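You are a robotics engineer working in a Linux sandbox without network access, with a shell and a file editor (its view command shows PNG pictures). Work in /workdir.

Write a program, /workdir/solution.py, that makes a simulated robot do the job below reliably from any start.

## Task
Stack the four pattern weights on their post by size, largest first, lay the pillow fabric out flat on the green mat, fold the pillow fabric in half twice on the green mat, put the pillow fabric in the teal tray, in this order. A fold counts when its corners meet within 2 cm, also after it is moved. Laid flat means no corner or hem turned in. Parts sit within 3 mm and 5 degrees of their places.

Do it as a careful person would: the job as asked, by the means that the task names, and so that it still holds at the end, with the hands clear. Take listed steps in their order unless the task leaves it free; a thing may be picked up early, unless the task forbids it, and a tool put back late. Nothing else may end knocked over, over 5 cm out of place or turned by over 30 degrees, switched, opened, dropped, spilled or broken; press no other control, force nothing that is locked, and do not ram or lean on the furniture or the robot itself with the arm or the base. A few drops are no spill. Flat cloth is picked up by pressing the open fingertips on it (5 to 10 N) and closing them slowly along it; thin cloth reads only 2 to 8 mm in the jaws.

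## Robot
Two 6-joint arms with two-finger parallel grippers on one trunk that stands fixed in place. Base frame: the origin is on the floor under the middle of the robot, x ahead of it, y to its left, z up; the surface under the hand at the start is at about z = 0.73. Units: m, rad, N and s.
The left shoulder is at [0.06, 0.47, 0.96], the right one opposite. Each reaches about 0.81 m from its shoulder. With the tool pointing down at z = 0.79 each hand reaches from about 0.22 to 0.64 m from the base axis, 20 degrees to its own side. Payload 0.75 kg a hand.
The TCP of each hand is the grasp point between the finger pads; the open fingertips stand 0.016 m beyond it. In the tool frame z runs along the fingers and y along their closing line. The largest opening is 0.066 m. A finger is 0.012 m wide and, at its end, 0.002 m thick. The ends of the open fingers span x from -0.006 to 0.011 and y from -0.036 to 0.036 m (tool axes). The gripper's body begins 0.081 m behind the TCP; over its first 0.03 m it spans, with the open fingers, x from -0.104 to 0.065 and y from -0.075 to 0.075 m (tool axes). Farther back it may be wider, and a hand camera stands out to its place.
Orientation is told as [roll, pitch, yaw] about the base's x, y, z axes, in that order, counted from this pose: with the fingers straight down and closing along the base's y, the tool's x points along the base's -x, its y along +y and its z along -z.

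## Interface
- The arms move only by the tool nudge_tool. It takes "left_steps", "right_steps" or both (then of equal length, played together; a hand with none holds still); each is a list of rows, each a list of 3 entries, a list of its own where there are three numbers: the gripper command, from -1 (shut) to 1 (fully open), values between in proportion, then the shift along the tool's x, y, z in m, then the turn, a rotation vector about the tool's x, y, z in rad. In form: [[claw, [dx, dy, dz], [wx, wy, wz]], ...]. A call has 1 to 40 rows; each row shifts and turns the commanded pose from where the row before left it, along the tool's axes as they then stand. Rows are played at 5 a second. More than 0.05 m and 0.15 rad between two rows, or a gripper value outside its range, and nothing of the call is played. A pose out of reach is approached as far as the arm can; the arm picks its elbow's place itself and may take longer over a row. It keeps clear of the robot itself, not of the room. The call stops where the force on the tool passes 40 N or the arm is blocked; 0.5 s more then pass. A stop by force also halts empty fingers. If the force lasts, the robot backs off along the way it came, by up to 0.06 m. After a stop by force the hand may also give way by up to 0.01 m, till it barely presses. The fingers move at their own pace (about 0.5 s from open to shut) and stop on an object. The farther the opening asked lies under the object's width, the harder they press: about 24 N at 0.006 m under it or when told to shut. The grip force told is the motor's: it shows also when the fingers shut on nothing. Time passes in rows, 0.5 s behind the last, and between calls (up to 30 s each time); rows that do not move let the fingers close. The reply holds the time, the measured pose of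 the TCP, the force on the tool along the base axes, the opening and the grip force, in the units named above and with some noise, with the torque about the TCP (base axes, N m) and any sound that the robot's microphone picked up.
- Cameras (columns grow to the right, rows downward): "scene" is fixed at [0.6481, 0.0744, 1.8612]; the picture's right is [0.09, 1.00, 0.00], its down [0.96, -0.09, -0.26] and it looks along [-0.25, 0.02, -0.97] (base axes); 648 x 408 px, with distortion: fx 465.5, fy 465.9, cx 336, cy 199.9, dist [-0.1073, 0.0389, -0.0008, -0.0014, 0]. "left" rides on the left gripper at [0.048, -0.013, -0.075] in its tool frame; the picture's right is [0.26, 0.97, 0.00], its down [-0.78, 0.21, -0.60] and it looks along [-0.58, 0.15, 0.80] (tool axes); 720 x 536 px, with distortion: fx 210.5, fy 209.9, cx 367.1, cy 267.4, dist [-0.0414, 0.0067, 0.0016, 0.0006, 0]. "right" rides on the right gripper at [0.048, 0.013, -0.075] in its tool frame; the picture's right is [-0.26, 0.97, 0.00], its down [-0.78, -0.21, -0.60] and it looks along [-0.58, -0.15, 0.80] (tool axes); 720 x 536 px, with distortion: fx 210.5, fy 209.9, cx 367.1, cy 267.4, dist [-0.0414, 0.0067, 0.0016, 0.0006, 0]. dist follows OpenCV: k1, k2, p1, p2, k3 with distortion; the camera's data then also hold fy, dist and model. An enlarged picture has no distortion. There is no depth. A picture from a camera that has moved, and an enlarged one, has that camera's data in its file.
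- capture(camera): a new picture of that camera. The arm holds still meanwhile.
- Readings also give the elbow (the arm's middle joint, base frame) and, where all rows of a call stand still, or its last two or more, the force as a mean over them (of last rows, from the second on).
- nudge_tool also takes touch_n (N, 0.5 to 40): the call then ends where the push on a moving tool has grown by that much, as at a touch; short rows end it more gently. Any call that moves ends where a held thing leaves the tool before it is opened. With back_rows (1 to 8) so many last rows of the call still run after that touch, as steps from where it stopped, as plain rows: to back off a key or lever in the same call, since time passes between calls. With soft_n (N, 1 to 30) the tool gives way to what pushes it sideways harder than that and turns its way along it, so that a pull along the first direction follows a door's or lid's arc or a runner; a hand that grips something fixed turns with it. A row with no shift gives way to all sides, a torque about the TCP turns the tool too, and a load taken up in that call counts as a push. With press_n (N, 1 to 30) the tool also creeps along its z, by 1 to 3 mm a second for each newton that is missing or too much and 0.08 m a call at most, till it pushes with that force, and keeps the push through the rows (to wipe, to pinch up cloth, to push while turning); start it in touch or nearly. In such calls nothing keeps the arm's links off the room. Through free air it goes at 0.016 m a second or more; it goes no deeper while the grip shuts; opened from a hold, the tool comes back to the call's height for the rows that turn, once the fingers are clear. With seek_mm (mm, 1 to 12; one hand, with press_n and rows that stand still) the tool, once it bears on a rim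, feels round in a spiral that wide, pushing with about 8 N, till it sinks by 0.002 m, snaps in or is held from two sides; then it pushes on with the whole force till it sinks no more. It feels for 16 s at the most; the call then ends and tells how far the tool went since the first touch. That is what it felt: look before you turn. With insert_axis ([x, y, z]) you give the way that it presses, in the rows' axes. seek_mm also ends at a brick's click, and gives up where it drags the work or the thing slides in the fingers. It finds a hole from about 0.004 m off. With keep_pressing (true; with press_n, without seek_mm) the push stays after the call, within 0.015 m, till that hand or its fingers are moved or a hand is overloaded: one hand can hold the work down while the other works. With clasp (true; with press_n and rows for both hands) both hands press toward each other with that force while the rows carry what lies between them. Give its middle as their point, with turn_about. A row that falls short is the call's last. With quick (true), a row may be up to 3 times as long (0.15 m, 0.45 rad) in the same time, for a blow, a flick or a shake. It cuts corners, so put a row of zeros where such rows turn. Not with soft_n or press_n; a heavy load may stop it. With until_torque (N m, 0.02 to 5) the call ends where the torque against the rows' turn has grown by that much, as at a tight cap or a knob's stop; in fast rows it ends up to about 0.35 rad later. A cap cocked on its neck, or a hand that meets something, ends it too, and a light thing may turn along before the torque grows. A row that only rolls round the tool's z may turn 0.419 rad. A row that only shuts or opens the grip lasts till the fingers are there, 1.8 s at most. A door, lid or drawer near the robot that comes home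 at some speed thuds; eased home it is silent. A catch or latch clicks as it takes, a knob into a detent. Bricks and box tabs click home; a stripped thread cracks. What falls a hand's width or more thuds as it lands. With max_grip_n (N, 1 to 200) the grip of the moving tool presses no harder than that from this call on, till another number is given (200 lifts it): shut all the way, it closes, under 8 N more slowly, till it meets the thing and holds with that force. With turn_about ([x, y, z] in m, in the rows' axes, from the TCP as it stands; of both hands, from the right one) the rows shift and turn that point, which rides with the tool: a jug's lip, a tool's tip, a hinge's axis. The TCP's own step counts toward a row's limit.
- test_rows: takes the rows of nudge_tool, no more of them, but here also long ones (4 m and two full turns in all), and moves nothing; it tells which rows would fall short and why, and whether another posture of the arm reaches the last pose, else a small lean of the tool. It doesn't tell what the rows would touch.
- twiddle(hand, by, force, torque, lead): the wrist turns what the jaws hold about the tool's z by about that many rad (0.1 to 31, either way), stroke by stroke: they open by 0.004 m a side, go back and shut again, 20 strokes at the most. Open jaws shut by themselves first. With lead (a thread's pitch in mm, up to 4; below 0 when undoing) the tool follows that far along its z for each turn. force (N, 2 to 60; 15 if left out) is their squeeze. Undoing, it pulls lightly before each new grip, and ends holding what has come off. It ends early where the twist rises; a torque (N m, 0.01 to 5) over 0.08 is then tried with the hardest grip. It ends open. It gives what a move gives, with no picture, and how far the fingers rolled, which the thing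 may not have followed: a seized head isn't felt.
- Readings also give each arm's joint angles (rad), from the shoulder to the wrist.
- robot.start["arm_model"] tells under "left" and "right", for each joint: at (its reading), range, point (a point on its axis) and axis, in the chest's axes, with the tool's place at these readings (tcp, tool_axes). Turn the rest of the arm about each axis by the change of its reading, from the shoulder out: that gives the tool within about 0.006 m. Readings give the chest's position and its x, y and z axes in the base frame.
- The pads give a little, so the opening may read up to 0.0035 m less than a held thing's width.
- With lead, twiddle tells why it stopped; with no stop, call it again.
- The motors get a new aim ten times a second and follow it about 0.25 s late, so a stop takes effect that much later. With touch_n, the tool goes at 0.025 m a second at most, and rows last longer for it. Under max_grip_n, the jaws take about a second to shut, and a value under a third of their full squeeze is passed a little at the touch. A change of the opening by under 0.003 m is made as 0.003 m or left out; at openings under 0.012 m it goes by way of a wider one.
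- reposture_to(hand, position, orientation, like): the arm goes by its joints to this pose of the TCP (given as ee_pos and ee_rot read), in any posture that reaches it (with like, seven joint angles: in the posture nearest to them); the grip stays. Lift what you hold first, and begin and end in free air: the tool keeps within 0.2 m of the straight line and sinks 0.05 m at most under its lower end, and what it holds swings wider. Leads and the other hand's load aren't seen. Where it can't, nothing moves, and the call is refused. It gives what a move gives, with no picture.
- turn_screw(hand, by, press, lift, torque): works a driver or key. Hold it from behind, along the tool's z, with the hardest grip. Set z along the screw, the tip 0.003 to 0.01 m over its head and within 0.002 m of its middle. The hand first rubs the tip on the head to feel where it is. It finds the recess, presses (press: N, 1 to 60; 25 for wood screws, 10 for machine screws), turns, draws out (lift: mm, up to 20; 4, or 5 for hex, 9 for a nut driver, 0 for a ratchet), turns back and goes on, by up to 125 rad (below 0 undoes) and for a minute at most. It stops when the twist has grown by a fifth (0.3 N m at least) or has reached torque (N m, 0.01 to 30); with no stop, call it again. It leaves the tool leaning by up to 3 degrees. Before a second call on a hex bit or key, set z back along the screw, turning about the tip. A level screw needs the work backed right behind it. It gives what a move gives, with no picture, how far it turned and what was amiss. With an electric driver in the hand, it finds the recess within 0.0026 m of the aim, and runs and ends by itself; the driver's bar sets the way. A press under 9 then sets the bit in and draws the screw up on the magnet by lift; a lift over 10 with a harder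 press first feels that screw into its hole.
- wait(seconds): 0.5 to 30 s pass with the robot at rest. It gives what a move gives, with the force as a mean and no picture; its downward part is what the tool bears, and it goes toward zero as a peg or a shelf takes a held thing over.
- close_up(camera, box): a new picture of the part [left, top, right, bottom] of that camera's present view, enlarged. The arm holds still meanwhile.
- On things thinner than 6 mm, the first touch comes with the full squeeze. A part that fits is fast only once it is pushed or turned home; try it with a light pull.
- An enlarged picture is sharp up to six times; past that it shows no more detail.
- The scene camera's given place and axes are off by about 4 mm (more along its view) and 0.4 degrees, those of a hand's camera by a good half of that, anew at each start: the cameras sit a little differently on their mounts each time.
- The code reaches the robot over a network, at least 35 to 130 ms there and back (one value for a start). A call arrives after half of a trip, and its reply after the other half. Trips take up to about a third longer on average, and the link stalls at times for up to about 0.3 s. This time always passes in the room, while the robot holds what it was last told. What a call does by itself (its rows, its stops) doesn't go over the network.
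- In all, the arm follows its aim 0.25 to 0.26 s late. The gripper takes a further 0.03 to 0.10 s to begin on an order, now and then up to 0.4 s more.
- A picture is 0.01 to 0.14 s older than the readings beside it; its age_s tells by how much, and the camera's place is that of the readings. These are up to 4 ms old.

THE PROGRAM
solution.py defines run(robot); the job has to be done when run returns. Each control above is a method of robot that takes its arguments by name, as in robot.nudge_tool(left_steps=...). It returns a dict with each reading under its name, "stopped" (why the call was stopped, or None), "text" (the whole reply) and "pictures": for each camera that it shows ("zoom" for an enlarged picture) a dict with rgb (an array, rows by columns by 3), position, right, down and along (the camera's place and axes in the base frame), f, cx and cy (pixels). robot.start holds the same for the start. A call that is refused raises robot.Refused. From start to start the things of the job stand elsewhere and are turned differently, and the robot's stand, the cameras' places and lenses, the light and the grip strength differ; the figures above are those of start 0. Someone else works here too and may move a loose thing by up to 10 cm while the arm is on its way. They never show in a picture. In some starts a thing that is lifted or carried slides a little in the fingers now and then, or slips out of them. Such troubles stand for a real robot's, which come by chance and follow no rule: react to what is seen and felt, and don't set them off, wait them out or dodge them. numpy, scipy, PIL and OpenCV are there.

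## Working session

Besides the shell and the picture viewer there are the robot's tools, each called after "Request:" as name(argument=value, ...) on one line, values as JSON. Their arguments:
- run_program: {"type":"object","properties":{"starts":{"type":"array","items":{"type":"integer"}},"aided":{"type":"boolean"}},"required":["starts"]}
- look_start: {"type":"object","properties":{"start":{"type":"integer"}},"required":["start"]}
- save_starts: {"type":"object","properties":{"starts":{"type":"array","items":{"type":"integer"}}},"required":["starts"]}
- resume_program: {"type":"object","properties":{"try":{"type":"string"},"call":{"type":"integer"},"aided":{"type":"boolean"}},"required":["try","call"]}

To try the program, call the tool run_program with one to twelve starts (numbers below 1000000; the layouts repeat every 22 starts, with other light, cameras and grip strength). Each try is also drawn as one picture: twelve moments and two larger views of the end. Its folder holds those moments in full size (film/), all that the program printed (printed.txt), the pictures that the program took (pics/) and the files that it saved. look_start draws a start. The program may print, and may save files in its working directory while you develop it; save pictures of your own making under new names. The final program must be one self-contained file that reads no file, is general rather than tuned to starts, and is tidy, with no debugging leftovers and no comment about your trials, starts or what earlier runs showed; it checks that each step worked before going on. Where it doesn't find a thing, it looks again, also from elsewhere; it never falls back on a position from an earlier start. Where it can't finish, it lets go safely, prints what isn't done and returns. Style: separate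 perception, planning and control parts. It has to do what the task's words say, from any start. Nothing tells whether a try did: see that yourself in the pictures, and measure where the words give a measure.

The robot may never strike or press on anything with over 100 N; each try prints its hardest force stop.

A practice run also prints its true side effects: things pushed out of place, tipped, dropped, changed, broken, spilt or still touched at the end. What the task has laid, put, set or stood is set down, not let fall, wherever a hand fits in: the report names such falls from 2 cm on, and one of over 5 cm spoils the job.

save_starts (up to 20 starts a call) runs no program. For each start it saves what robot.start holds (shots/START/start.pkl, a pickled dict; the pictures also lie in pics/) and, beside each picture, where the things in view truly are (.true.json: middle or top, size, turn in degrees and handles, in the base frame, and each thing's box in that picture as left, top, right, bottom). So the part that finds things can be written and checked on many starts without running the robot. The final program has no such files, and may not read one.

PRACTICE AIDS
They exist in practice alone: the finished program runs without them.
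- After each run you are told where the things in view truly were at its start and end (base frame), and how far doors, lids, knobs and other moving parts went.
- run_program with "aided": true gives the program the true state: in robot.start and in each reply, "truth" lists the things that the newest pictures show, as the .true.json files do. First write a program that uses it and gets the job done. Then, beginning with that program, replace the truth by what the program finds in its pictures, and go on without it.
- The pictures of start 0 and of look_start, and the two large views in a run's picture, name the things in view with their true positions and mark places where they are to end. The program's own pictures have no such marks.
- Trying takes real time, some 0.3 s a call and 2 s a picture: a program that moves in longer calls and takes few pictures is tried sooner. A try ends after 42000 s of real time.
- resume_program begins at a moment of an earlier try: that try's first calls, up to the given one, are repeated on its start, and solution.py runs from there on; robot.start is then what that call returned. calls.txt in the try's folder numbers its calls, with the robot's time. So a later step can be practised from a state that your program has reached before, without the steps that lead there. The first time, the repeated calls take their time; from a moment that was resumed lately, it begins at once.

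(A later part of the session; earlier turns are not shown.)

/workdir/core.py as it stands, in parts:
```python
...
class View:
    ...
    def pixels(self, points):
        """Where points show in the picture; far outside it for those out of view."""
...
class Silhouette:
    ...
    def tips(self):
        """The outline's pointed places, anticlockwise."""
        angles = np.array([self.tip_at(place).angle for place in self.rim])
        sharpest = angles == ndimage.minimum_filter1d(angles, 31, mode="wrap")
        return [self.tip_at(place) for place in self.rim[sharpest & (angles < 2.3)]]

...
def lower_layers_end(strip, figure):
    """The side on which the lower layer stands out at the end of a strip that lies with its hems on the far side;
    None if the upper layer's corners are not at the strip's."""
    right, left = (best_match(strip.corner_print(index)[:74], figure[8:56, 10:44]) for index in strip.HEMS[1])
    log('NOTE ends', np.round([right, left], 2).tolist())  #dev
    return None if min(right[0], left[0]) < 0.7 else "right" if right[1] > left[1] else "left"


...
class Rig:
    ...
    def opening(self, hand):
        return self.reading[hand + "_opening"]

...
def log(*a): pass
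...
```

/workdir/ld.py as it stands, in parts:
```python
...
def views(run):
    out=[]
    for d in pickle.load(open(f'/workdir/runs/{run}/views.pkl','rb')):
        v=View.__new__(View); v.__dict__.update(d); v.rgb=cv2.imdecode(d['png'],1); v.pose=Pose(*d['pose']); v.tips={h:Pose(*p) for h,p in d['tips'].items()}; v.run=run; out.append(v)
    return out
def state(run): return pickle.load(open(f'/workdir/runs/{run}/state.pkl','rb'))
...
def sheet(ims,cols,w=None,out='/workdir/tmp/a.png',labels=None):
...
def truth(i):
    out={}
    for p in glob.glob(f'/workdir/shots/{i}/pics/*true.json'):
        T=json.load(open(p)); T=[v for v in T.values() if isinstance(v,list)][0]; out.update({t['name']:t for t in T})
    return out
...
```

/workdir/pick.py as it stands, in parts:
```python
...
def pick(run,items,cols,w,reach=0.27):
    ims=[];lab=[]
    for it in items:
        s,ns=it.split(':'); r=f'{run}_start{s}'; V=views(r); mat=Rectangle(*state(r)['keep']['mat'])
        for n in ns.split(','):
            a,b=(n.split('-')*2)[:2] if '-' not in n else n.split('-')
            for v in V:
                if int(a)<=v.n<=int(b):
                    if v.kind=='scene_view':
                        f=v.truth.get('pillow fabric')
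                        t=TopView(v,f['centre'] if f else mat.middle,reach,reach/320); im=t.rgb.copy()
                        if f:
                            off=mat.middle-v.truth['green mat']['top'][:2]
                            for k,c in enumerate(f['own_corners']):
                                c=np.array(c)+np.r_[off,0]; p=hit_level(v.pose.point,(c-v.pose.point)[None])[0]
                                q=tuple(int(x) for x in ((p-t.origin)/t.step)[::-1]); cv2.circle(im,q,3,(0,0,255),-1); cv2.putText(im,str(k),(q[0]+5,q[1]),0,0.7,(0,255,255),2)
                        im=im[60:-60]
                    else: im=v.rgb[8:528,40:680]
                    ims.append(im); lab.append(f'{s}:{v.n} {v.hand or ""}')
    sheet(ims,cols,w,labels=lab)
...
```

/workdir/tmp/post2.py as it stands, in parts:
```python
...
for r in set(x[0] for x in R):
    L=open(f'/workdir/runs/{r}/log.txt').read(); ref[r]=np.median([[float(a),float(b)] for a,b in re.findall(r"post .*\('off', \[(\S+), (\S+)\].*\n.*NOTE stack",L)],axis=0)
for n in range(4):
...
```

```bash
cd /workdir && cat dev.py | cut -c1-220
```

```text
# ---------------------------------------------------------------- development hooks
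import pickle, time, base64, zlib, traceback
np.set_printoptions(precision=4, suppress=True, linewidth=220)
_LOG = open('log.txt', 'w'); _VIEWS = []; _T0 = time.time()
def log(*a): print(f'[{Spy.n} {Spy.t:.0f}s {time.time()-_T0:.0f}r]', *a, file=_LOG, flush=True)
class Spy:
    n = 0; t = 0.; truth = {}; rig = None; states = {}
    def __init__(s, robot): s._r = robot; s.start = robot.start; s.Refused = robot.Refused; Spy.truth = {t['name']: t for t in robot.start.get('truth', [])}
    def __getattr__(s, name):
        def call(**kw):
            Spy.n += 1
            r = getattr(s._r, name)(**kw); Spy.t = r.get('t', Spy.t)
            Spy.truth.update({t['name']: t for t in r.get('truth', [])})
            extra = [l for l in r['text'].split('\n') if not l.startswith(('t:', 'left_', 'right_', 'chest', 'left joints', 'right joints', 'taken', 'stops so far')) and 'of its own' not in l]
            if extra: log('   >>', name, extra)
            if Spy.rig is not None:
                d = {k: v for k, v in Spy.rig.__dict__.items() if k in ('command', 'aim', 'lead', 'jaws', 'reading', 'adrift')}
                if 't' in r: d['reading'] = r
                d['reading'] = {k: v for k, v in d['reading'].items() if k not in ('pictures', 'truth', 'text', 'arm_model')}
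                d['command'] = {h: tuple(p) for h, p in d['command'].items()}
                Spy.states[Spy.n] = pickle.dumps(d)
            return r
        return call
def _spy_view(name):
    plain = getattr(Rig, name)
    def f(self, *a, **k):
        v = plain(self, *a, **k)
        _VIEWS.append(dict(n=Spy.n, kind=name, hand=a[0] if a and isinstance(a[0], str) else None, pose=tuple(v.pose), focal=v.focal, centre=v.centre, distortion=v.distortion,
                           png=cv2.imencode('.jpg', v.rgb, [cv2.IMWRITE_JPEG_QUALITY, 96, cv2.IMWRITE_JPEG_SAMPLING_FACTOR, cv2.IMWRITE_JPEG_SAMPLING_FACTOR_444])[1], tips={h: tuple(self.tip(h)) for h in HANDS}, opening=
        return v
    setattr(Rig, name, f)
_spy_view('hand_view'); _spy_view('scene_view')
_plain_init = Rig.__init__
def _init(self, robot): _plain_init(self, robot); Spy.rig = self
Rig.__init__ = _init
def where(rig, *hands):
    for h in hands or HANDS:
        t, g = rig.tip(h), rig.goal(h)
        log('  ', h, t.point, 'err', (1000 * (t.point - g.point)).round(1), np.degrees(turn_vector(t.axes @ g.axes.T)).round(1), 'F', rig.reading[h + '_wrist_force'], 'o', rig.opening(h), 'q', rig.angles(h).round(2))
def fab():
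    f = Spy.truth.get('pillow fabric')
    if f: log('   fabric', f['own_corners'], 'open', f['lies_open'], 'top', f['top_z'], {k: v for k, v in f.items() if k not in ('name', 'corners', 'own_corners', 'lies_open', 'top_z', 'centre')}); return np.array(f['own
def off_truth(name, p):
    name = {0.058: 'large', 0.05: 'medium', 0.042: 'small', 0.034: 'tiny'}[name] + ' pattern weight' if not isinstance(name, str) else {'basket': 'remnant basket', 'weight tray': 'pattern weight tray'}.get(name, name)
    if name in Spy.truth and 'off' in KEEP: return 'off', (1000 * (p - KEEP['off'][:2] - Spy.truth[name]['centre'][:2])).round(1).tolist(), Spy.truth[name]['centre'][2]
KEEP = {}
def restore(robot):
    D = pickle.loads(zlib.decompress(base64.b64decode(STATE)))
    key = lambda r: np.r_[r['t'], r['left_ee_pos'], r['right_ee_pos']]
    d = min(D, key=lambda d: np.abs(key(pickle.loads(d['state'])['reading']) - key(robot.start)).sum()); Spy.which = D.index(d) if 0 else [x is d for x in D].index(True)
    log('resumed', d['name'], d['n'], key(pickle.loads(d['state'])['reading']) - key(robot.start))
    real = robot.start; robot.start = d['start']
    for p in robot.start['pictures'].values(): p['rgb'] = np.zeros(p['rgb'], np.uint8)
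    rig = Rig(robot); rig.__dict__.update(pickle.loads(d['state'])); rig.command = {h: Pose(*p) for h, p in rig.command.items()}
    for h in HANDS: rig.arms[h].errors = d['errors'][h]
    rig.gains = d.get('gains', rig.gains)
    rig.scene.pose = Pose(*d['scene']); Spy.n = d['n']; KEEP.update(d['keep'])
    return rig, Rectangle(*KEEP['mat'])
def run(robot):
    spy = Spy(robot)
    try: main(spy)
    except BaseException: log(traceback.format_exc()); print(traceback.format_exc()[-600:])
    rig = Spy.rig; st = dict(spy.start); st['pictures'] = {c: {**p, 'rgb': p['rgb'].shape} for c, p in st['pictures'].items()}
    pickle.dump(dict(start=st, states=Spy.states, errors={h: rig.arms[h].errors for h in HANDS}, scene=tuple(rig.scene.pose), gains=rig.gains, keep=KEEP), open('state.pkl', 'wb'))
    pickle.dump(_VIEWS, open('views.pkl', 'wb')); log('end')
FOCALS=[465,328,323,335,377,316,358,452,301,287,336,358,420,373,321,294,409,330,454,510,494,323]
def variant(rig, starts):
    return int(np.argmin([abs(FOCALS[s] + 0.5 - rig.scene.focal[0]) for s in starts]))
def true_obstacles():
    out = []; off = KEEP['off'][:2]
    for name, size, h in (('teal tray', None, 0.04), ('remnant basket', None, 0.06), ('pattern weight tray', None, 0.012), ('weight post', 0.088, 0.012), ('weight post', 0.05, 0.084)):
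        t = Spy.truth.get(name)
        if t: out.append(Obstacle(Rectangle.around(Rectangle(np.array(t['centre'][:2]) + off, np.array([size, size] if size else t['size'][:2]), 0 if size else np.radians(t['yaw'])).corners), h))
        else: log('no truth of', name)
    return out
def gaps():
    if not Spy.truth: return
    C = np.array(Spy.truth['pillow fabric']['own_corners']); D = 1000 * length(C[:, None] - C[None]); log('   GAPS', [int(D[a, b]) for a, b in ((0, 1), (1, 2), (2, 3), (3, 0), (0, 2), (1, 3))])

def held_corners(rig):
    if not Spy.truth: return ''
    C=np.array(Spy.truth['pillow fabric']['own_corners'])+KEEP['off']
    return ' '.join(f"{h[0]}{np.argmin(d)}:{1000*d.min():.0f}" for h in HANDS for d in [length(C-rig.tip(h).point)])
def tip_error(rig,h,tip):
    if not Spy.truth: return tip
    C=np.array(Spy.truth['pillow fabric']['own_corners'])+KEEP['off']; k=np.argmin(C[:,2]); top=rig.tip(OTHER[h]).point
    return str((1000*(top[2]-C[:,2])).round().astype(int).tolist()).replace(' ','')+('None' if tip is None else str((1000*(tip-C[k])@turn(bearing(rig.arms[h].outward(top))*UP)).round().astype(int).tolist()).replace(' ','
def which_corner(tip):
    if not Spy.truth: return ''
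    d=length(TC()-tip.place); return f'c{np.argmin(d)}:{1000*d.min():.0f}'
def TC(): return np.array(Spy.truth['pillow fabric']['own_corners'])[:,:2]+KEEP['off'][:2]
def cg(tag=''):
    if not Spy.truth: return
    C=np.array(Spy.truth['pillow fabric']['own_corners']); C=1000*(C-[0,0,.73]); D=length(C[:,None]-C[None])
    if D.max()>200: out=pairs()
    else: out=[int(D.max())]+(C-[*C[:,:2].mean(0),0]).round().astype(int).tolist()
    log('NOTE',tag+str(out).replace(' ',''))
def mark():
    if Spy.truth: C=np.array(Spy.truth['pillow fabric']['own_corners']); k=sorted(np.argsort(C[:,2])[:2],key=lambda i:C[i,1]); KEEP['mark']=(k,C[k,:2])
def moved():
    if Spy.truth: k,B=KEEP['mark']; log('NOTE mv'+str((1000*(np.array(Spy.truth['pillow fabric']['own_corners'])[k,:2]-B)).round().astype(int).tolist()).replace(' ',''))
def top_error(place):
    if not Spy.truth: return ''
    C=np.array(Spy.truth['pillow fabric']['own_corners'])+KEEP['off']; k=np.argmax(C[:,2]-(length(C[:,:2]-place)>0.06))
    return str((1000*(place-C[k,:2])).round().astype(int).tolist()).replace(' ','')
def resumed(robot):
    rig,mat=restore(robot); table=Table(mat); view=rig.scene_view()
    for name,t in (('teal tray','teal tray'),('basket','remnant basket'),('weight tray','pattern weight tray')):
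        table.see_vessel(view,name,np.array(Spy.truth[t]['centre'][:2]) if t in Spy.truth else np.array([.65,.33]),0.1)
    survey(rig,table); return rig,table
def polar(tag):
    f=Spy.truth['pillow fabric']; C=1000*np.array(f['own_corners']); m=C[:,:2].mean(0); r=unit(m-1000*np.array(f['centre'][:2]))
    P=(C[:,:2]-m)@np.array([r,leftward(r)]).T; s=lambda v:str(v.round().astype(int).tolist()).replace(' ','')
    log('NOTE',tag,int(length(C[:,None]-C[None]).max()),'r'+s(P[:,0]),'t'+s(P[:,1]),'z'+s(C[:,2]-730))
def modes(tag):
    if not Spy.truth: return
    f=Spy.truth['pillow fabric']; C=1000*np.array(f['own_corners']); m=C[:,:2].mean(0); r=unit(m-1000*np.array(f['centre'][:2]))
    P=(C[:,:2]-m)@np.array([r,leftward(r)*KEEP.get('tsign',1)]).T; s=lambda v:str(v.round().astype(int).tolist()).replace(' ','')
    M=np.array([[1,-1,-1,1],[-1,-1,1,1],[1,-1,1,-1]])/2   # half c0c3 - c1c2, inner - outer, skew
    log('NOTE',tag,int(length(C[:,None]-C[None]).max()),'r'+s(M@P[:,0])+'t'+s(M@P[:,1])+'z%d'%(C[:,2].max()-730))
def TC3(): return 1000*np.array(Spy.truth['pillow fabric']['own_corners'])
def ss(v): return str(np.round(v).astype(int).tolist()).replace(' ','')
def pairs(): C=TC3(); return ss(C[0]-C[1])+ss(C[3]-C[2])
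P=dict(b1=0.002,t1=0.,bl=0.002,br=0.002,inset=0.025,lean=0.5,swing=0)
CHOICES={}
def draw(rig):
    rng=KEEP.setdefault('rng',np.random.default_rng(int(rig.scene.focal[0]*100)+KEEP.get('seed',0)))
    for k,v in CHOICES.items(): P[k]=v[rng.integers(len(v))]
    log('NOTE P',' '.join(f'{k}={P[k]}' for k in CHOICES))
def swing_test(rig,fold):
    g={h:rig.goal(h) for h in HANDS}
    if P['swing'] and fold is FIRST_FOLD and g['left'].point[2]>0.85:
        cg('pre'); rig.move({h:[raised(shifted(g[h],[d,0]),0.02) for d in [0,-0.092]*4] for h in HANDS},speed=0.24,rest=4); rig.move(g,speed=0.1,rest=3)
def true_slant():
    if not Spy.truth: return ''
    d=TC()[1]-TC()[3]; return np.sign(d[0]*d[1])
def halves():
    C=TC3(); j=int(np.argsort(length(C-C[0]))[1]); KEEP['H']=np.array([1 if i in (0,j) else -1 for i in range(4)]); KEEP['L']=np.array([1 if i in (0,4-j) else -1 for i in range(4)])
    KEEP['L']*=1 if KEEP['L']@C[:,2]>0 else -1
def md(tag,r):
    """modes along r (from the crease to the ends) and t (from the first crease to the hems): half, outer-inner, skew"""
    C=TC3(); r=unit(np.array(r,float)); t=leftward(r); t=t*np.sign(t@(C[:,:2].mean(0)-1000*np.array(Spy.truth['pillow fabric']['centre'][:2])))
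    H=KEEP['H']*(1 if KEEP['H']@C[:,2]>0 else -1); M=np.array([H,KEEP['L'],[1,-1,1,-1]])/2
    log('NOTE',tag,int(length(C[:,None]-C[None]).max()),'r'+ss(M@C[:,:2]@r)+'t'+ss(M@C[:,:2]@t)+'z'+ss(C[:,2]-730))
def two(tag):
    if not Spy.truth: return
    C=TC3(); j=np.argsort(length(C-C[0]))[1]; k,l=[i for i in (1,2,3) if i!=j]; log('NOTE',tag,f'0-{j}'+ss(C[0]-C[j])+f'{k}-{l}'+ss(C[k]-C[l]))

def relate():
    if not Spy.truth: return
    C=TC3(); k=np.argsort(C[:,0]); mv=sorted(k[:2],key=lambda i:C[i,2]); low=mv[0]; st=sorted(k[2:],key=lambda i:abs(i-low)==2)
    KEEP['rel']=[(st[1],st[0]),(mv[1],st[0]),(mv[0],st[0])]; log('NOTE near',ss(C[mv[0]]-C[mv[1]]))
def shot(rig,h):
    if not Spy.truth: return
    rig.hand_view(h); C=TC3(); log('NOTE',*[ss(C[a]-C[b]) for a,b in KEEP['rel'][1:]])

def note_gap(corner,Q):
    loc=lambda q:1000*np.r_[corner.axes@(q[:2]-Q[1,:2]),q[2]-TABLE_Z]; wide=lambda C:round(1000*length(C[:,None]-C[None]).max())
    if Spy.truth: C=TC3()/1000+KEEP['off']; log('NOTE gap',wide(Q),ss(loc(Q[0])),'true',wide(C),ss([loc(c) for c in C]))
    else: log('NOTE gap',wide(Q),ss([loc(c) for c in Q]))
```

```bash
cd /workdir; for d in runs/15[012]_start*; do grep -A1 -B2 "NOTE beyond" $d/log.txt | grep -B3 "MISHAP" | grep -E "FOLD|beyond \[" | sed "s|^|${d#runs/} |" | cut -c1-170; done; echo; for d in runs/15[12]_start*; do grep -E "NOTE (FLAT|ends|left 0|right 0)" $d/log.txt | sed -E 's/^\[[0-9]+ ([0-9]+)s [0-9]+r\] NOTE / /' | tr '\n' ' ' | sed "s|^|${d#runs/} |; s/FLAT/\n     FLAT/2g" ; echo; done
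```

```text
150_start46 [186 271s 1071r] NOTE FOLD[37,[-22,-12,13],[0,7,1],[10,2,1],[12,2,2]]
150_start46 [186 271s 1071r] NOTE beyond [[-8,9],[-7,7],[27,-8]] [[24,-8],[3,11],[-8,6],[-9,6]]
151_start58 [524 802s 2990r] NOTE FOLD[180,[-98,-63,13],[44,24,1],[60,23,5],[-6,17,24]]
151_start58 [524 802s 2990r] NOTE beyond [[-24,10],[-23,8],[-21,7]] [[132,97],[-8,7],[-24,7],[42,15]]
151_start59 [627 907s 3316r] NOTE FOLD[25,[-10,1,15],[0,-3,1],[12,-3,2],[-2,6,2]]
151_start59 [627 907s 3316r] NOTE beyond [[-16,4],[-16,3],[1,-8]] [[5,-3],[-4,1],[-16,1],[-3,-8]]
151_start61 [188 300s 1098r] NOTE FOLD[37,[12,-2,1],[2,-7,9],[-18,7,21],[2,3,1]]
151_start61 [188 300s 1098r] NOTE beyond [[-28,7],[-28,7],[-18,2]] [[-29,6],[-19,11],[1,-2],[-19,1]]
151_start64 [579 850s 2951r] NOTE FOLD[26,[-10,5,9],[2,-8,1],[16,-2,2],[-8,5,1]]
151_start64 [579 850s 2951r] NOTE beyond [[-24,4],[-24,4],[-23,2]] [[0,-4],[-12,8],[-25,2],[-1,-4]]
151_start65 [858 1185s 4481r] NOTE FOLD[62,[22,-1,4],[4,-6,4],[-37,6,24],[11,0,1]]
151_start65 [858 1185s 4481r] NOTE beyond [[-29,11],[-28,10],[18,-8]] [[-30,9],[-12,14],[29,2],[-19,8]]
151_start65 [1105 1565s 5444r] NOTE FOLD[45,[19,-2,1],[9,1,2],[-17,9,26],[-11,-9,4]]
151_start65 [1105 1565s 5444r] NOTE beyond [[-26,18],[-25,16],[21,-3]] [[-28,16],[-17,14],[9,8],[2,25]]
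151_start66 [763 1160s 4466r] NOTE FOLD[32,[13,-4,2],[-2,-2,9],[-17,6,9],[6,1,1]]
151_start66 [763 1160s 4466r] NOTE beyond [[-31,12],[-30,10],[29,-16]] [[-32,10],[-17,9],[-1,3],[-25,6]]
152_start77 [298 406s 884r] NOTE FOLD[22,[3,8,14],[-6,-10,4],[11,0,1],[-7,3,3]]
152_start77 [298 406s 884r] NOTE beyond [[0,1],[2,-2],[19,-15]] [[9,5],[16,-14],[0,-3],[18,-1]]

151_start57  FLAT 166 -1.0  ends [[0.97, 21.0, 11.0], [0.96, 10.0, 10.0]]  right 0-3[-12,5,0]1-2[-12,5,0]  
     FLAT 575 -1.0  ends [[0.99, 20.0, 11.0], [0.56, 5.0, 9.0]] 
151_start58  FLAT 250 -1.0  ends [[0.97, 19.0, 12.0], [0.97, 9.0, 10.0]]  right 0-3[-9,8,0]1-2[-7,9,0]  
     FLAT 705 1.0  ends [[0.98, 9.0, 10.0], [0.97, 22.0, 11.0]]  left 0-3[-15,-14,-7]1-2[-16,-1,-4]  
     FLAT 1168 1.0  ends [[0.97, 9.0, 11.0], [0.93, 20.0, 10.0]]  left 0-3[-22,1,-13]1-2[-10,-6,-3] 
151_start59  FLAT 207 -1.0  ends [[0.98, 19.0, 11.0], [0.98, 9.0, 10.0]]  right 0-3[-8,3,-1]1-2[-3,4,0]  
     FLAT 802 1.0  ends [[0.96, 8.0, 10.0], [0.97, 19.0, 11.0]]  left 0-3[-12,-8,-3]1-2[-13,-2,0] 
151_start60  FLAT 162 -1.0  ends [[0.97, 19.0, 11.0], [0.97, 10.0, 10.0]]  right 0-3[-12,-1,-1]1-2[-11,2,0]  
     FLAT 748 -1.0  ends [[0.96, 18.0, 11.0], [0.97, 10.0, 11.0]]  right 0-3[9,-10,9]1-2[4,5,1] 
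151_start61  FLAT 202 1.0  ends [[0.92, 8.0, 10.0], [0.98, 18.0, 11.0]]  left 0-3[8,-2,0]1-2[8,-1,1]  
     FLAT 639 1.0  ends [[0.97, 8.0, 10.0], [0.97, 17.0, 10.0]]  left 0-3[-16,-1,0]1-2[-6,-9,-9] 
151_start62  FLAT 184 -1.0  ends [[0.98, 17.0, 11.0], [0.98, 9.0, 10.0]]  right 0-3[-7,3,0]1-2[-12,7,0]  
     FLAT 769 -1.0  ends [[0.97, 19.0, 11.0], [0.98, 8.0, 11.0]]  right 0-3[22,4,6]1-2[9,1,0] 
151_start63  FLAT 156 -1.0  ends [[0.98, 21.0, 11.0], [0.97, 9.0, 11.0]]  right 0-3[-11,5,-1]1-2[-13,0,0]  
     FLAT 564 -1.0  ends [[0.97, 18.0, 11.0], [0.92, 7.0, 12.0]]  right 0-3[9,5,6]1-2[6,1,0] 
151_start64  FLAT 338 -1.0  ends [[0.98, 22.0, 11.0], [0.97, 8.0, 15.0]]  right 0-3[-14,2,0]1-2[-14,-2,5]  
     FLAT 752 1.0  ends [[0.97, 9.0, 9.0], [0.97, 23.0, 11.0]]  left 0-3[-19,-2,-15]1-2[-13,-9,-1] 
151_start65  FLAT 1090 1.0  ends [[0.97, 8.0, 9.0], [0.96, 21.0, 10.0]]  left 0-3[7,1,4]1-2[13,-3,11]  
     FLAT 1470 1.0  ends [[0.98, 8.0, 9.0], [0.98, 21.0, 10.0]]  left 0-3[27,13,-5]1-2[13,0,12] 
151_start66  FLAT 1060 1.0  ends [[0.94, 8.0, 11.0], [0.96, 21.0, 11.0]]  left 0-3[5,-2,1]1-2[9,2,-2] 
151_start67  FLAT 281 -1.0  ends [[0.97, 18.0, 11.0], [0.98, 9.0, 10.0]]  right 0-3[-8,3,0]1-2[-10,2,0] 
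151_start68  FLAT 153 -1.0  ends [[0.98, 18.0, 11.0], [0.96, 10.0, 10.0]]  right 0-3[-7,2,-2]1-2[-11,4,-1] 
152_start69  FLAT 490 -1.0  ends [[0.97, 17.0, 11.0], [0.95, 10.0, 10.0]]  right 0-3[-11,1,3]1-2[-8,5,0] 
152_start70  FLAT 419 1.0  ends [[0.96, 9.0, 12.0], [0.97, 19.0, 11.0]]  left 0-3[28,12,5]1-2[11,-1,5] 
152_start71  FLAT 356 -1.0  ends [[0.98, 16.0, 11.0], [0.93, 9.0, 11.0]]  right 0-3[-5,1,-3]1-2[-4,2,0] 



152_start75  FLAT 270 -1.0  ends [[0.98, 19.0, 11.0], [0.98, 8.0, 10.0]]  right 0-3[-9,3,0]1-2[-11,3,0] 

152_start77  FLAT 282 -1.0  ends [[0.97, 24.0, 11.0], [0.7, 9.0, 20.0]]  right 0-3[-16,1,-1]1-2[-16,-13,4] 
152_start78  FLAT 326 -1.0  ends [[0.99, 22.0, 11.0], [0.97, 9.0, 10.0]]  right 0-3[-12,4,-4]1-2[-14,2,0] 
152_start79  FLAT 277 -1.0  ends [[0.97, 19.0, 11.0], [0.98, 10.0, 10.0]]  right 0-3[-12,2,0]1-2[-12,3,0] 
152_start80  FLAT 542 1.0  ends [[0.94, 7.0, 11.0], [0.94, 20.0, 10.0]]  left 0-3[12,-4,0]1-2[17,9,11] 
```

```bash
cd /workdir && cat tmp/hv.py; cat ld.py | cut -c1-200; cat src/30_arm.py | sed -n 1,137p
```

```text
import sys; sys.path.insert(0,'/workdir')
from ld import *
# hv.py NNN cols start:a-b,...  hand views (upright crop) and zoomed scene views, with true corners
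ims=[];lab=[]; cols=int(sys.argv[2]); w=1920//cols; R=float(os.environ.get('R',0.13))
for a in sys.argv[3:]:
    *rr,s,ns=a.split(':'); sys.argv[1]=(rr or [sys.argv[1]])[0]; r=glob.glob(f'/workdir/runs/{sys.argv[1]}_start{s}')+glob.glob(f'/workdir/runs/{sys.argv[1]}_start{s}_*'); r=os.path.basename(r[0]); K=state(r)['keep']; V=views(r)
    for n in ns.split(','):
        a,b=map(int,(n.split('-')*2)[:2])
        for v in V:
            if not a<=v.n<=b or (not v.hand and (v.focal[0]<560 or os.environ.get("H"))): continue
            f=v.truth.get('pillow fabric'); C=np.array(f['own_corners'])+K['off'] if f else []
            if v.hand:
                im=v.rgb.copy(); Q=[np.ravel(v.pixels(c)) for c in C]
                if np.any(v.distortion): im=im[40:340,170:570]; Q=[q-[170,40] for q in Q]
                Q=[(np.array(im.shape[1::-1])-1-q)*w/im.shape[1] for q in Q]; im=cv2.resize(im[::-1,::-1],(w,w*im.shape[0]//im.shape[1]),interpolation=cv2.INTER_CUBIC)
            else:
                mid=hit_level(v.pose.point,v.rays(np.array([v.rgb.shape[1::-1]])/2))[0]; span=min(R*2,abs(v.pose.point[2]-.73)*v.rgb.shape[0]/2/v.focal[0]*1.15)
                t=TopView(v,mid,span,2*span/w); im=t.rgb[w//8:-w//8-1,:w].copy(); Q=[((hit_level(v.pose.point,(c-v.pose.point)[None])[0]-t.origin)/t.step)[::-1]-[0,w//8] for c in C]
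            for k,(q,c) in enumerate(zip(Q,C)):
                q=tuple(int(x) for x in np.clip(q,-999,9999)); cv2.circle(im,q,2,(0,0,255),-1); cv2.putText(im,f'{k}',(q[0]+3,q[1]-2),0,0.45,(0,255,255),1,cv2.LINE_AA)
            ims.append(im); lab.append(f'{s}:{v.n} {(v.hand or " ")[0]}')
sheet(ims,cols,labels=lab)
import os; os.environ['OMP_NUM_THREADS']='1'
import pickle, glob, json, sys, time
from core import *
from PIL import Image
np.set_printoptions(precision=4,suppress=True,linewidth=220)
def views(run):
    out=[]
    for d in pickle.load(open(f'/workdir/runs/{run}/views.pkl','rb')):
        v=View.__new__(View); v.__dict__.update(d); v.rgb=cv2.imdecode(d['png'],1); v.pose=Pose(*d['pose']); v.tips={h:Pose(*p) for h,p in d['tips'].items()}; v.run=run; out.append(v)
    return out
def state(run): return pickle.load(open(f'/workdir/runs/{run}/state.pkl','rb'))
def runs(pat): return sorted([os.path.basename(r) for r in glob.glob('/workdir/runs/'+pat) if os.path.exists(r+'/views.pkl')],key=lambda r:(r.split('_')[0],int(r.split('start')[1].split('_')[0])))
def start(i): return pickle.load(open(f'/workdir/shots/{i}/start.pkl','rb'))
def sheet(ims,cols,w=None,out='/workdir/tmp/a.png',labels=None):
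    ims=[np.uint8(i*255) if i.dtype==bool else i for i in ims]
    ims=[np.ascontiguousarray(np.dstack([i]*3) if i.ndim==2 else i) for i in ims]
    if w: ims=[cv2.resize(i,(w,int(i.shape[0]*w/i.shape[1])),interpolation=cv2.INTER_AREA if w<i.shape[1] else cv2.INTER_CUBIC) for i in ims]
    H=max(i.shape[0] for i in ims); W=max(i.shape[1] for i in ims); M=np.zeros((H*((len(ims)+cols-1)//cols),W*cols,3),np.uint8)
    for k,i in enumerate(ims):
        i=i.copy()
        if labels:
            for c,t in (((0,0,0),3),((255,255,0),1)): cv2.putText(i,str(labels[k]),(3,14),0,0.45,c,t,cv2.LINE_AA)
        M[H*(k//cols):H*(k//cols)+i.shape[0],W*(k%cols):W*(k%cols)+i.shape[1]]=i
    Image.fromarray(M).save(out)
def truth(i):
    out={}
    for p in glob.glob(f'/workdir/shots/{i}/pics/*true.json'):
        T=json.load(open(p)); T=[v for v in T.values() if isinstance(v,list)][0]; out.update({t['name']:t for t in T})
    return out
def rig0(i):
    class R: pass
    r=R(); r.start=start(i); return Rig(r)
# ======================================================================== planning

class ArmModel:
    """One arm's kinematics, both as its motors read and as it truly stands."""

    JOINTS = [0, 1, 3, 4, 5, 6]
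    LEAST_ELBOW_BEND = 0.45
    LEAST_WRIST_BEND = 0.1
    STIFFNESS = np.array([400.0, 400.0, 400.0, 100.0, 100.0, 10.0])  # N m / rad
    # Expected size of each error: joint zeros, sag per lever, base shift and turn, camera shift and turn.
    ERROR_SIZES = np.repeat([0.015, 0.05, 0.02, 0.01, 0.015, 0.002, 0.003], [3, 3, 6, 3, 3, 3, 3])

    def __init__(self, told, chest):
        self.zero = np.array(told["at"])[self.JOINTS]
        self.limits = np.array(told["range"])[self.JOINTS].T + [[0.025], [-0.025]]
        self.limits[0, 2] = self.LEAST_ELBOW_BEND
        self.pivots = chest.point + np.array(told["point"])[self.JOINTS] @ chest.axes.T
        self.spindles = unit(np.array(told["axis"])[self.JOINTS] @ chest.axes.T)
        self.tool = Pose(chest.point + chest.axes @ told["tcp"],
                         turn(turn_vector(chest.axes @ np.array(told["tool_axes"]).T)))
        self.shoulder = self.pivots[1]
        self.hand_length = length(self.tool.point - self.pivots[4]) + FINGERTIP[2]
        self.errors = np.zeros(len(self.ERROR_SIZES))
        self.mount = None

    def chain(self, angles):
        """The TCP as the motors read it, with each joint's pivot and axis."""
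        axes, shift, pivots, spindles = np.eye(3), np.zeros(3), [], []
        for pivot, spindle, angle in zip(self.pivots, self.spindles, angles - self.zero):
            pivots.append(axes @ pivot + shift)
            spindles.append(axes @ spindle)
            axes = axes @ turn(spindle * angle)
            shift = pivots[-1] - axes @ pivot
        return Pose(axes @ self.tool.point + shift, axes @ self.tool.axes), np.array(pivots), np.array(spindles)

    def read_pose(self, angles):
        return self.chain(angles)[0]

    def tip_pose(self, angles, errors=None):
        """The true pose of the point between the fingertips."""
        errors = self.errors if errors is None else errors
        tool, pivots, spindles = self.chain(angles)
        arms = (tool.point + pivots[4]) / 2 - pivots
        levers = spindles[:, 1] * arms[:, 0] - spindles[:, 0] * arms[:, 1]
        tool = self.read_pose(angles + errors[:6] + errors[6:12] * levers)
        base = turn(errors[15:18])
        tip = tool.point + tool.axes @ FINGERTIP
        return Pose(self.shoulder + errors[12:15] + base @ (tip - self.shoulder), base @ tool.axes)

    def camera_pose(self, angles, errors=None):
        errors = self.errors if errors is None else errors
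        tip = self.tip_pose(angles, errors)
        return Pose(tip.point + tip.axes @ (self.mount.point + errors[18:21]),
                    tip.axes @ turn(errors[21:]) @ self.mount.axes)

    def calibrate(self, postures, cameras):
        """Fit the errors to the true poses of the hand's camera in some postures."""
        def misfit(scaled):
            parts = [scaled]
            for posture, seen in zip(postures, cameras):
                model = self.camera_pose(posture, scaled * self.ERROR_SIZES)
                miss = np.r_[(model.point - seen.point) / 3e-4, turn_vector(model.axes @ seen.axes.T) / 1e-3]
                parts.append(miss / (1 + miss @ miss / 25) ** 0.25)
            return np.concatenate(parts)

        fit = least_squares(misfit, self.errors / self.ERROR_SIZES, method="lm", ftol=1e-4)
        self.errors = fit.x * self.ERROR_SIZES

    def solve(self, goal, seed, forward=None, ease=0.004, bent=True):
        """Joint angles near the seed that bring the fingertips to a pose, and how far they miss it.

        Where the wrist gets straight, a little of the hand's lean is traded for a quiet forearm (ease)
        and for a wrist that stays bent to the seed's side (bent)."""
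        forward = forward or self.tip_pose
        angles, limits = np.array(seed, float), self.limits.copy()
        if bent:
            limits[int(seed[4] < 0), 4] = np.copysign(self.LEAST_WRIST_BEND, seed[4])
        weights = np.repeat([1.0, 0.1], 3)
        roll = ease * np.eye(6)[3]
        for _ in range(40):
            pose = forward(angles)
            miss = weights * np.r_[goal.point - pose.point, turn_vector(goal.axes @ pose.axes.T)]
            _, pivots, spindles = self.chain(angles)
            slopes = np.vstack([weights[:, None] * np.c_[np.cross(spindles, pose.point - pivots), spindles].T, roll])
            for _ in range(2):
                step = np.linalg.solve(slopes.T @ slopes + 1e-5 * np.eye(6), slopes.T @ np.r_[miss, -roll @ angles])
                slopes[:, np.where(step > 0, angles >= limits[1], angles <= limits[0])] = 0
            moved = np.clip(angles + step * min(1, 0.4 / max(np.abs(step).max(), 1e-9)), *limits)
            if np.abs(moved - angles).max() < 1e-4:
                break
            angles = moved
        return angles, float(length(miss))

    def pressing(self, pose, seed, push):
        """The pose to aim at, so that the soft joints press the fingertips straight down where they stand."""
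        angles = self.solve(pose, seed)[0]
        _, pivots, spindles = self.chain(angles)
        return self.tip_pose(angles - push * np.cross(spindles, pose.point - pivots)[:, 2] / self.STIFFNESS)

    def overreach(self, point, axes):
        """By how much the wrist would have to go beyond its reach."""
        lowest = self.limits[1, 1] - 0.025
        stretched = [(lowest, bend) for bend in np.linspace(1.7, 0.7, 6)] + [(lowest - k / 6, 0.7) for k in range(1, 8)]
        tips = [self.tip_pose(np.array([bearing(self.outward(point)), lift, bend, 0, 0.5, 0])) for lift, bend in stretched]
        farthest = np.array([tip.point - self.hand_length * tip.axes[:, 2] for tip in tips]) - self.shoulder
        wrist = point - self.hand_length * axes[..., 2] - self.shoulder
        return length(wrist[..., :2]) - np.interp(wrist[..., 2], farthest[:, 2], length(farthest[:, :2]))

    def within(self, place, radius):
        """A place, drawn in toward the shoulder if it lies farther out than a radius."""
        return self.shoulder[:2] + self.outward(place) * min(radius, length(place[:2] - self.shoulder[:2]))

    def outward(self, place):
        return unit(np.asarray(place)[:2] - self.shoulder[:2])


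def plan_leg(arms, angles, goals, stride):
    """Rows of joint angles that lead arms straight to their goals, in step.

    The rows lie closer together where the big joints would turn too fast to keep up with each other."""
    legs = [(arm.tip_pose(start), goal) for arm, start, goal in zip(arms, angles, goals)]
    count = max(max(length(end.point - begin.point) / stride, length(turn_vector(begin.axes.T @ end.axes)) / 0.125, 1)
                for begin, end in legs)
    rows = [angles]
    for share in np.linspace(0, 1, int(count + 1.95))[1:]:
        rows.append([arm.solve(blend(*leg, share), seed)[0] for arm, leg, seed in zip(arms, legs, rows[-1])])
    clock = np.r_[0, np.cumsum(np.maximum(np.abs(np.diff(rows, axis=0))[..., :3].max((1, 2)) / 0.14, 1))]
    return interp1d(clock, rows, axis=0)(np.linspace(0, clock[-1], int(clock[-1] + 1.8))[1:])


def hand_axes(facing, lean=0.0, toward=None):
    """Tool axes for a hand that points down, its camera looking along `facing` and its jaws across
    that; the fingers then lean by an angle toward `toward` (by default, the way that it faces)."""
    toward = facing if toward is None else toward
    return turn(-lean * np.r_[leftward(unit(toward)), 0]) @ turn(bearing(facing) * UP) @ TOOL_DOWN
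```

```bash
cd /workdir && cat > tmp/pl.py <<'E'
import sys; sys.path.insert(0,'/workdir')
from ld import *
# hand view of the open-side pleat, last scoop before the carry
ims=[];lab=[]; w=320
for a in sys.argv[1:]:
    run,s,n=a.split(':'); r=f'{run}_start{s}'; n=int(n); L=open(f'runs/{r}/log.txt').read().splitlines(); num=lambda l:int(l[1:].split()[0])
    e=next(num(x) for x in L if 'NOTE end' in x and n<num(x)<n+60); V=views(r); K=state(r)['keep']
    h=[v for v in V if e<v.n<e+8 and v.hand][0].hand; v=[v for v in V if n<v.n<e and v.hand==h][-1]
    C=np.array(v.truth['pillow fabric']['own_corners'])+K['off']; t=np.ravel(v.pixels(v.tips[h].point)); o=(t-[110,110]).astype(int)
    im=cv2.resize(v.rgb[o[1]:o[1]+220,o[0]:o[0]+220][::-1,::-1],(w,w),interpolation=cv2.INTER_CUBIC)
    for k,c in enumerate(C):
        q=tuple(int(x) for x in np.clip((219-(np.ravel(v.pixels(c))-o))*w/220,-999,9999)); cv2.circle(im,q,2,(0,0,255),-1); cv2.putText(im,f'{k}',(q[0]+3,q[1]-2),0,0.45,(0,255,255),1,cv2.LINE_AA)
    ims.append(im); lab.append(f'{s} {h[0]} {1e4*v.opening[h]:.0f}')
sheet(ims,6,labels=lab)
E
python3 tmp/pl.py 152:75:242 152:79:242 150:47:178 149:37:298 151:68:134 152:80:418  152:69:388 152:78:286 150:52:226 150:55:155 151:62:161 149:43:351 152:70:349 151:61:162 151:58:498 151:64:269 151:66:737 151:58:789
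```

```text
(no output)
```

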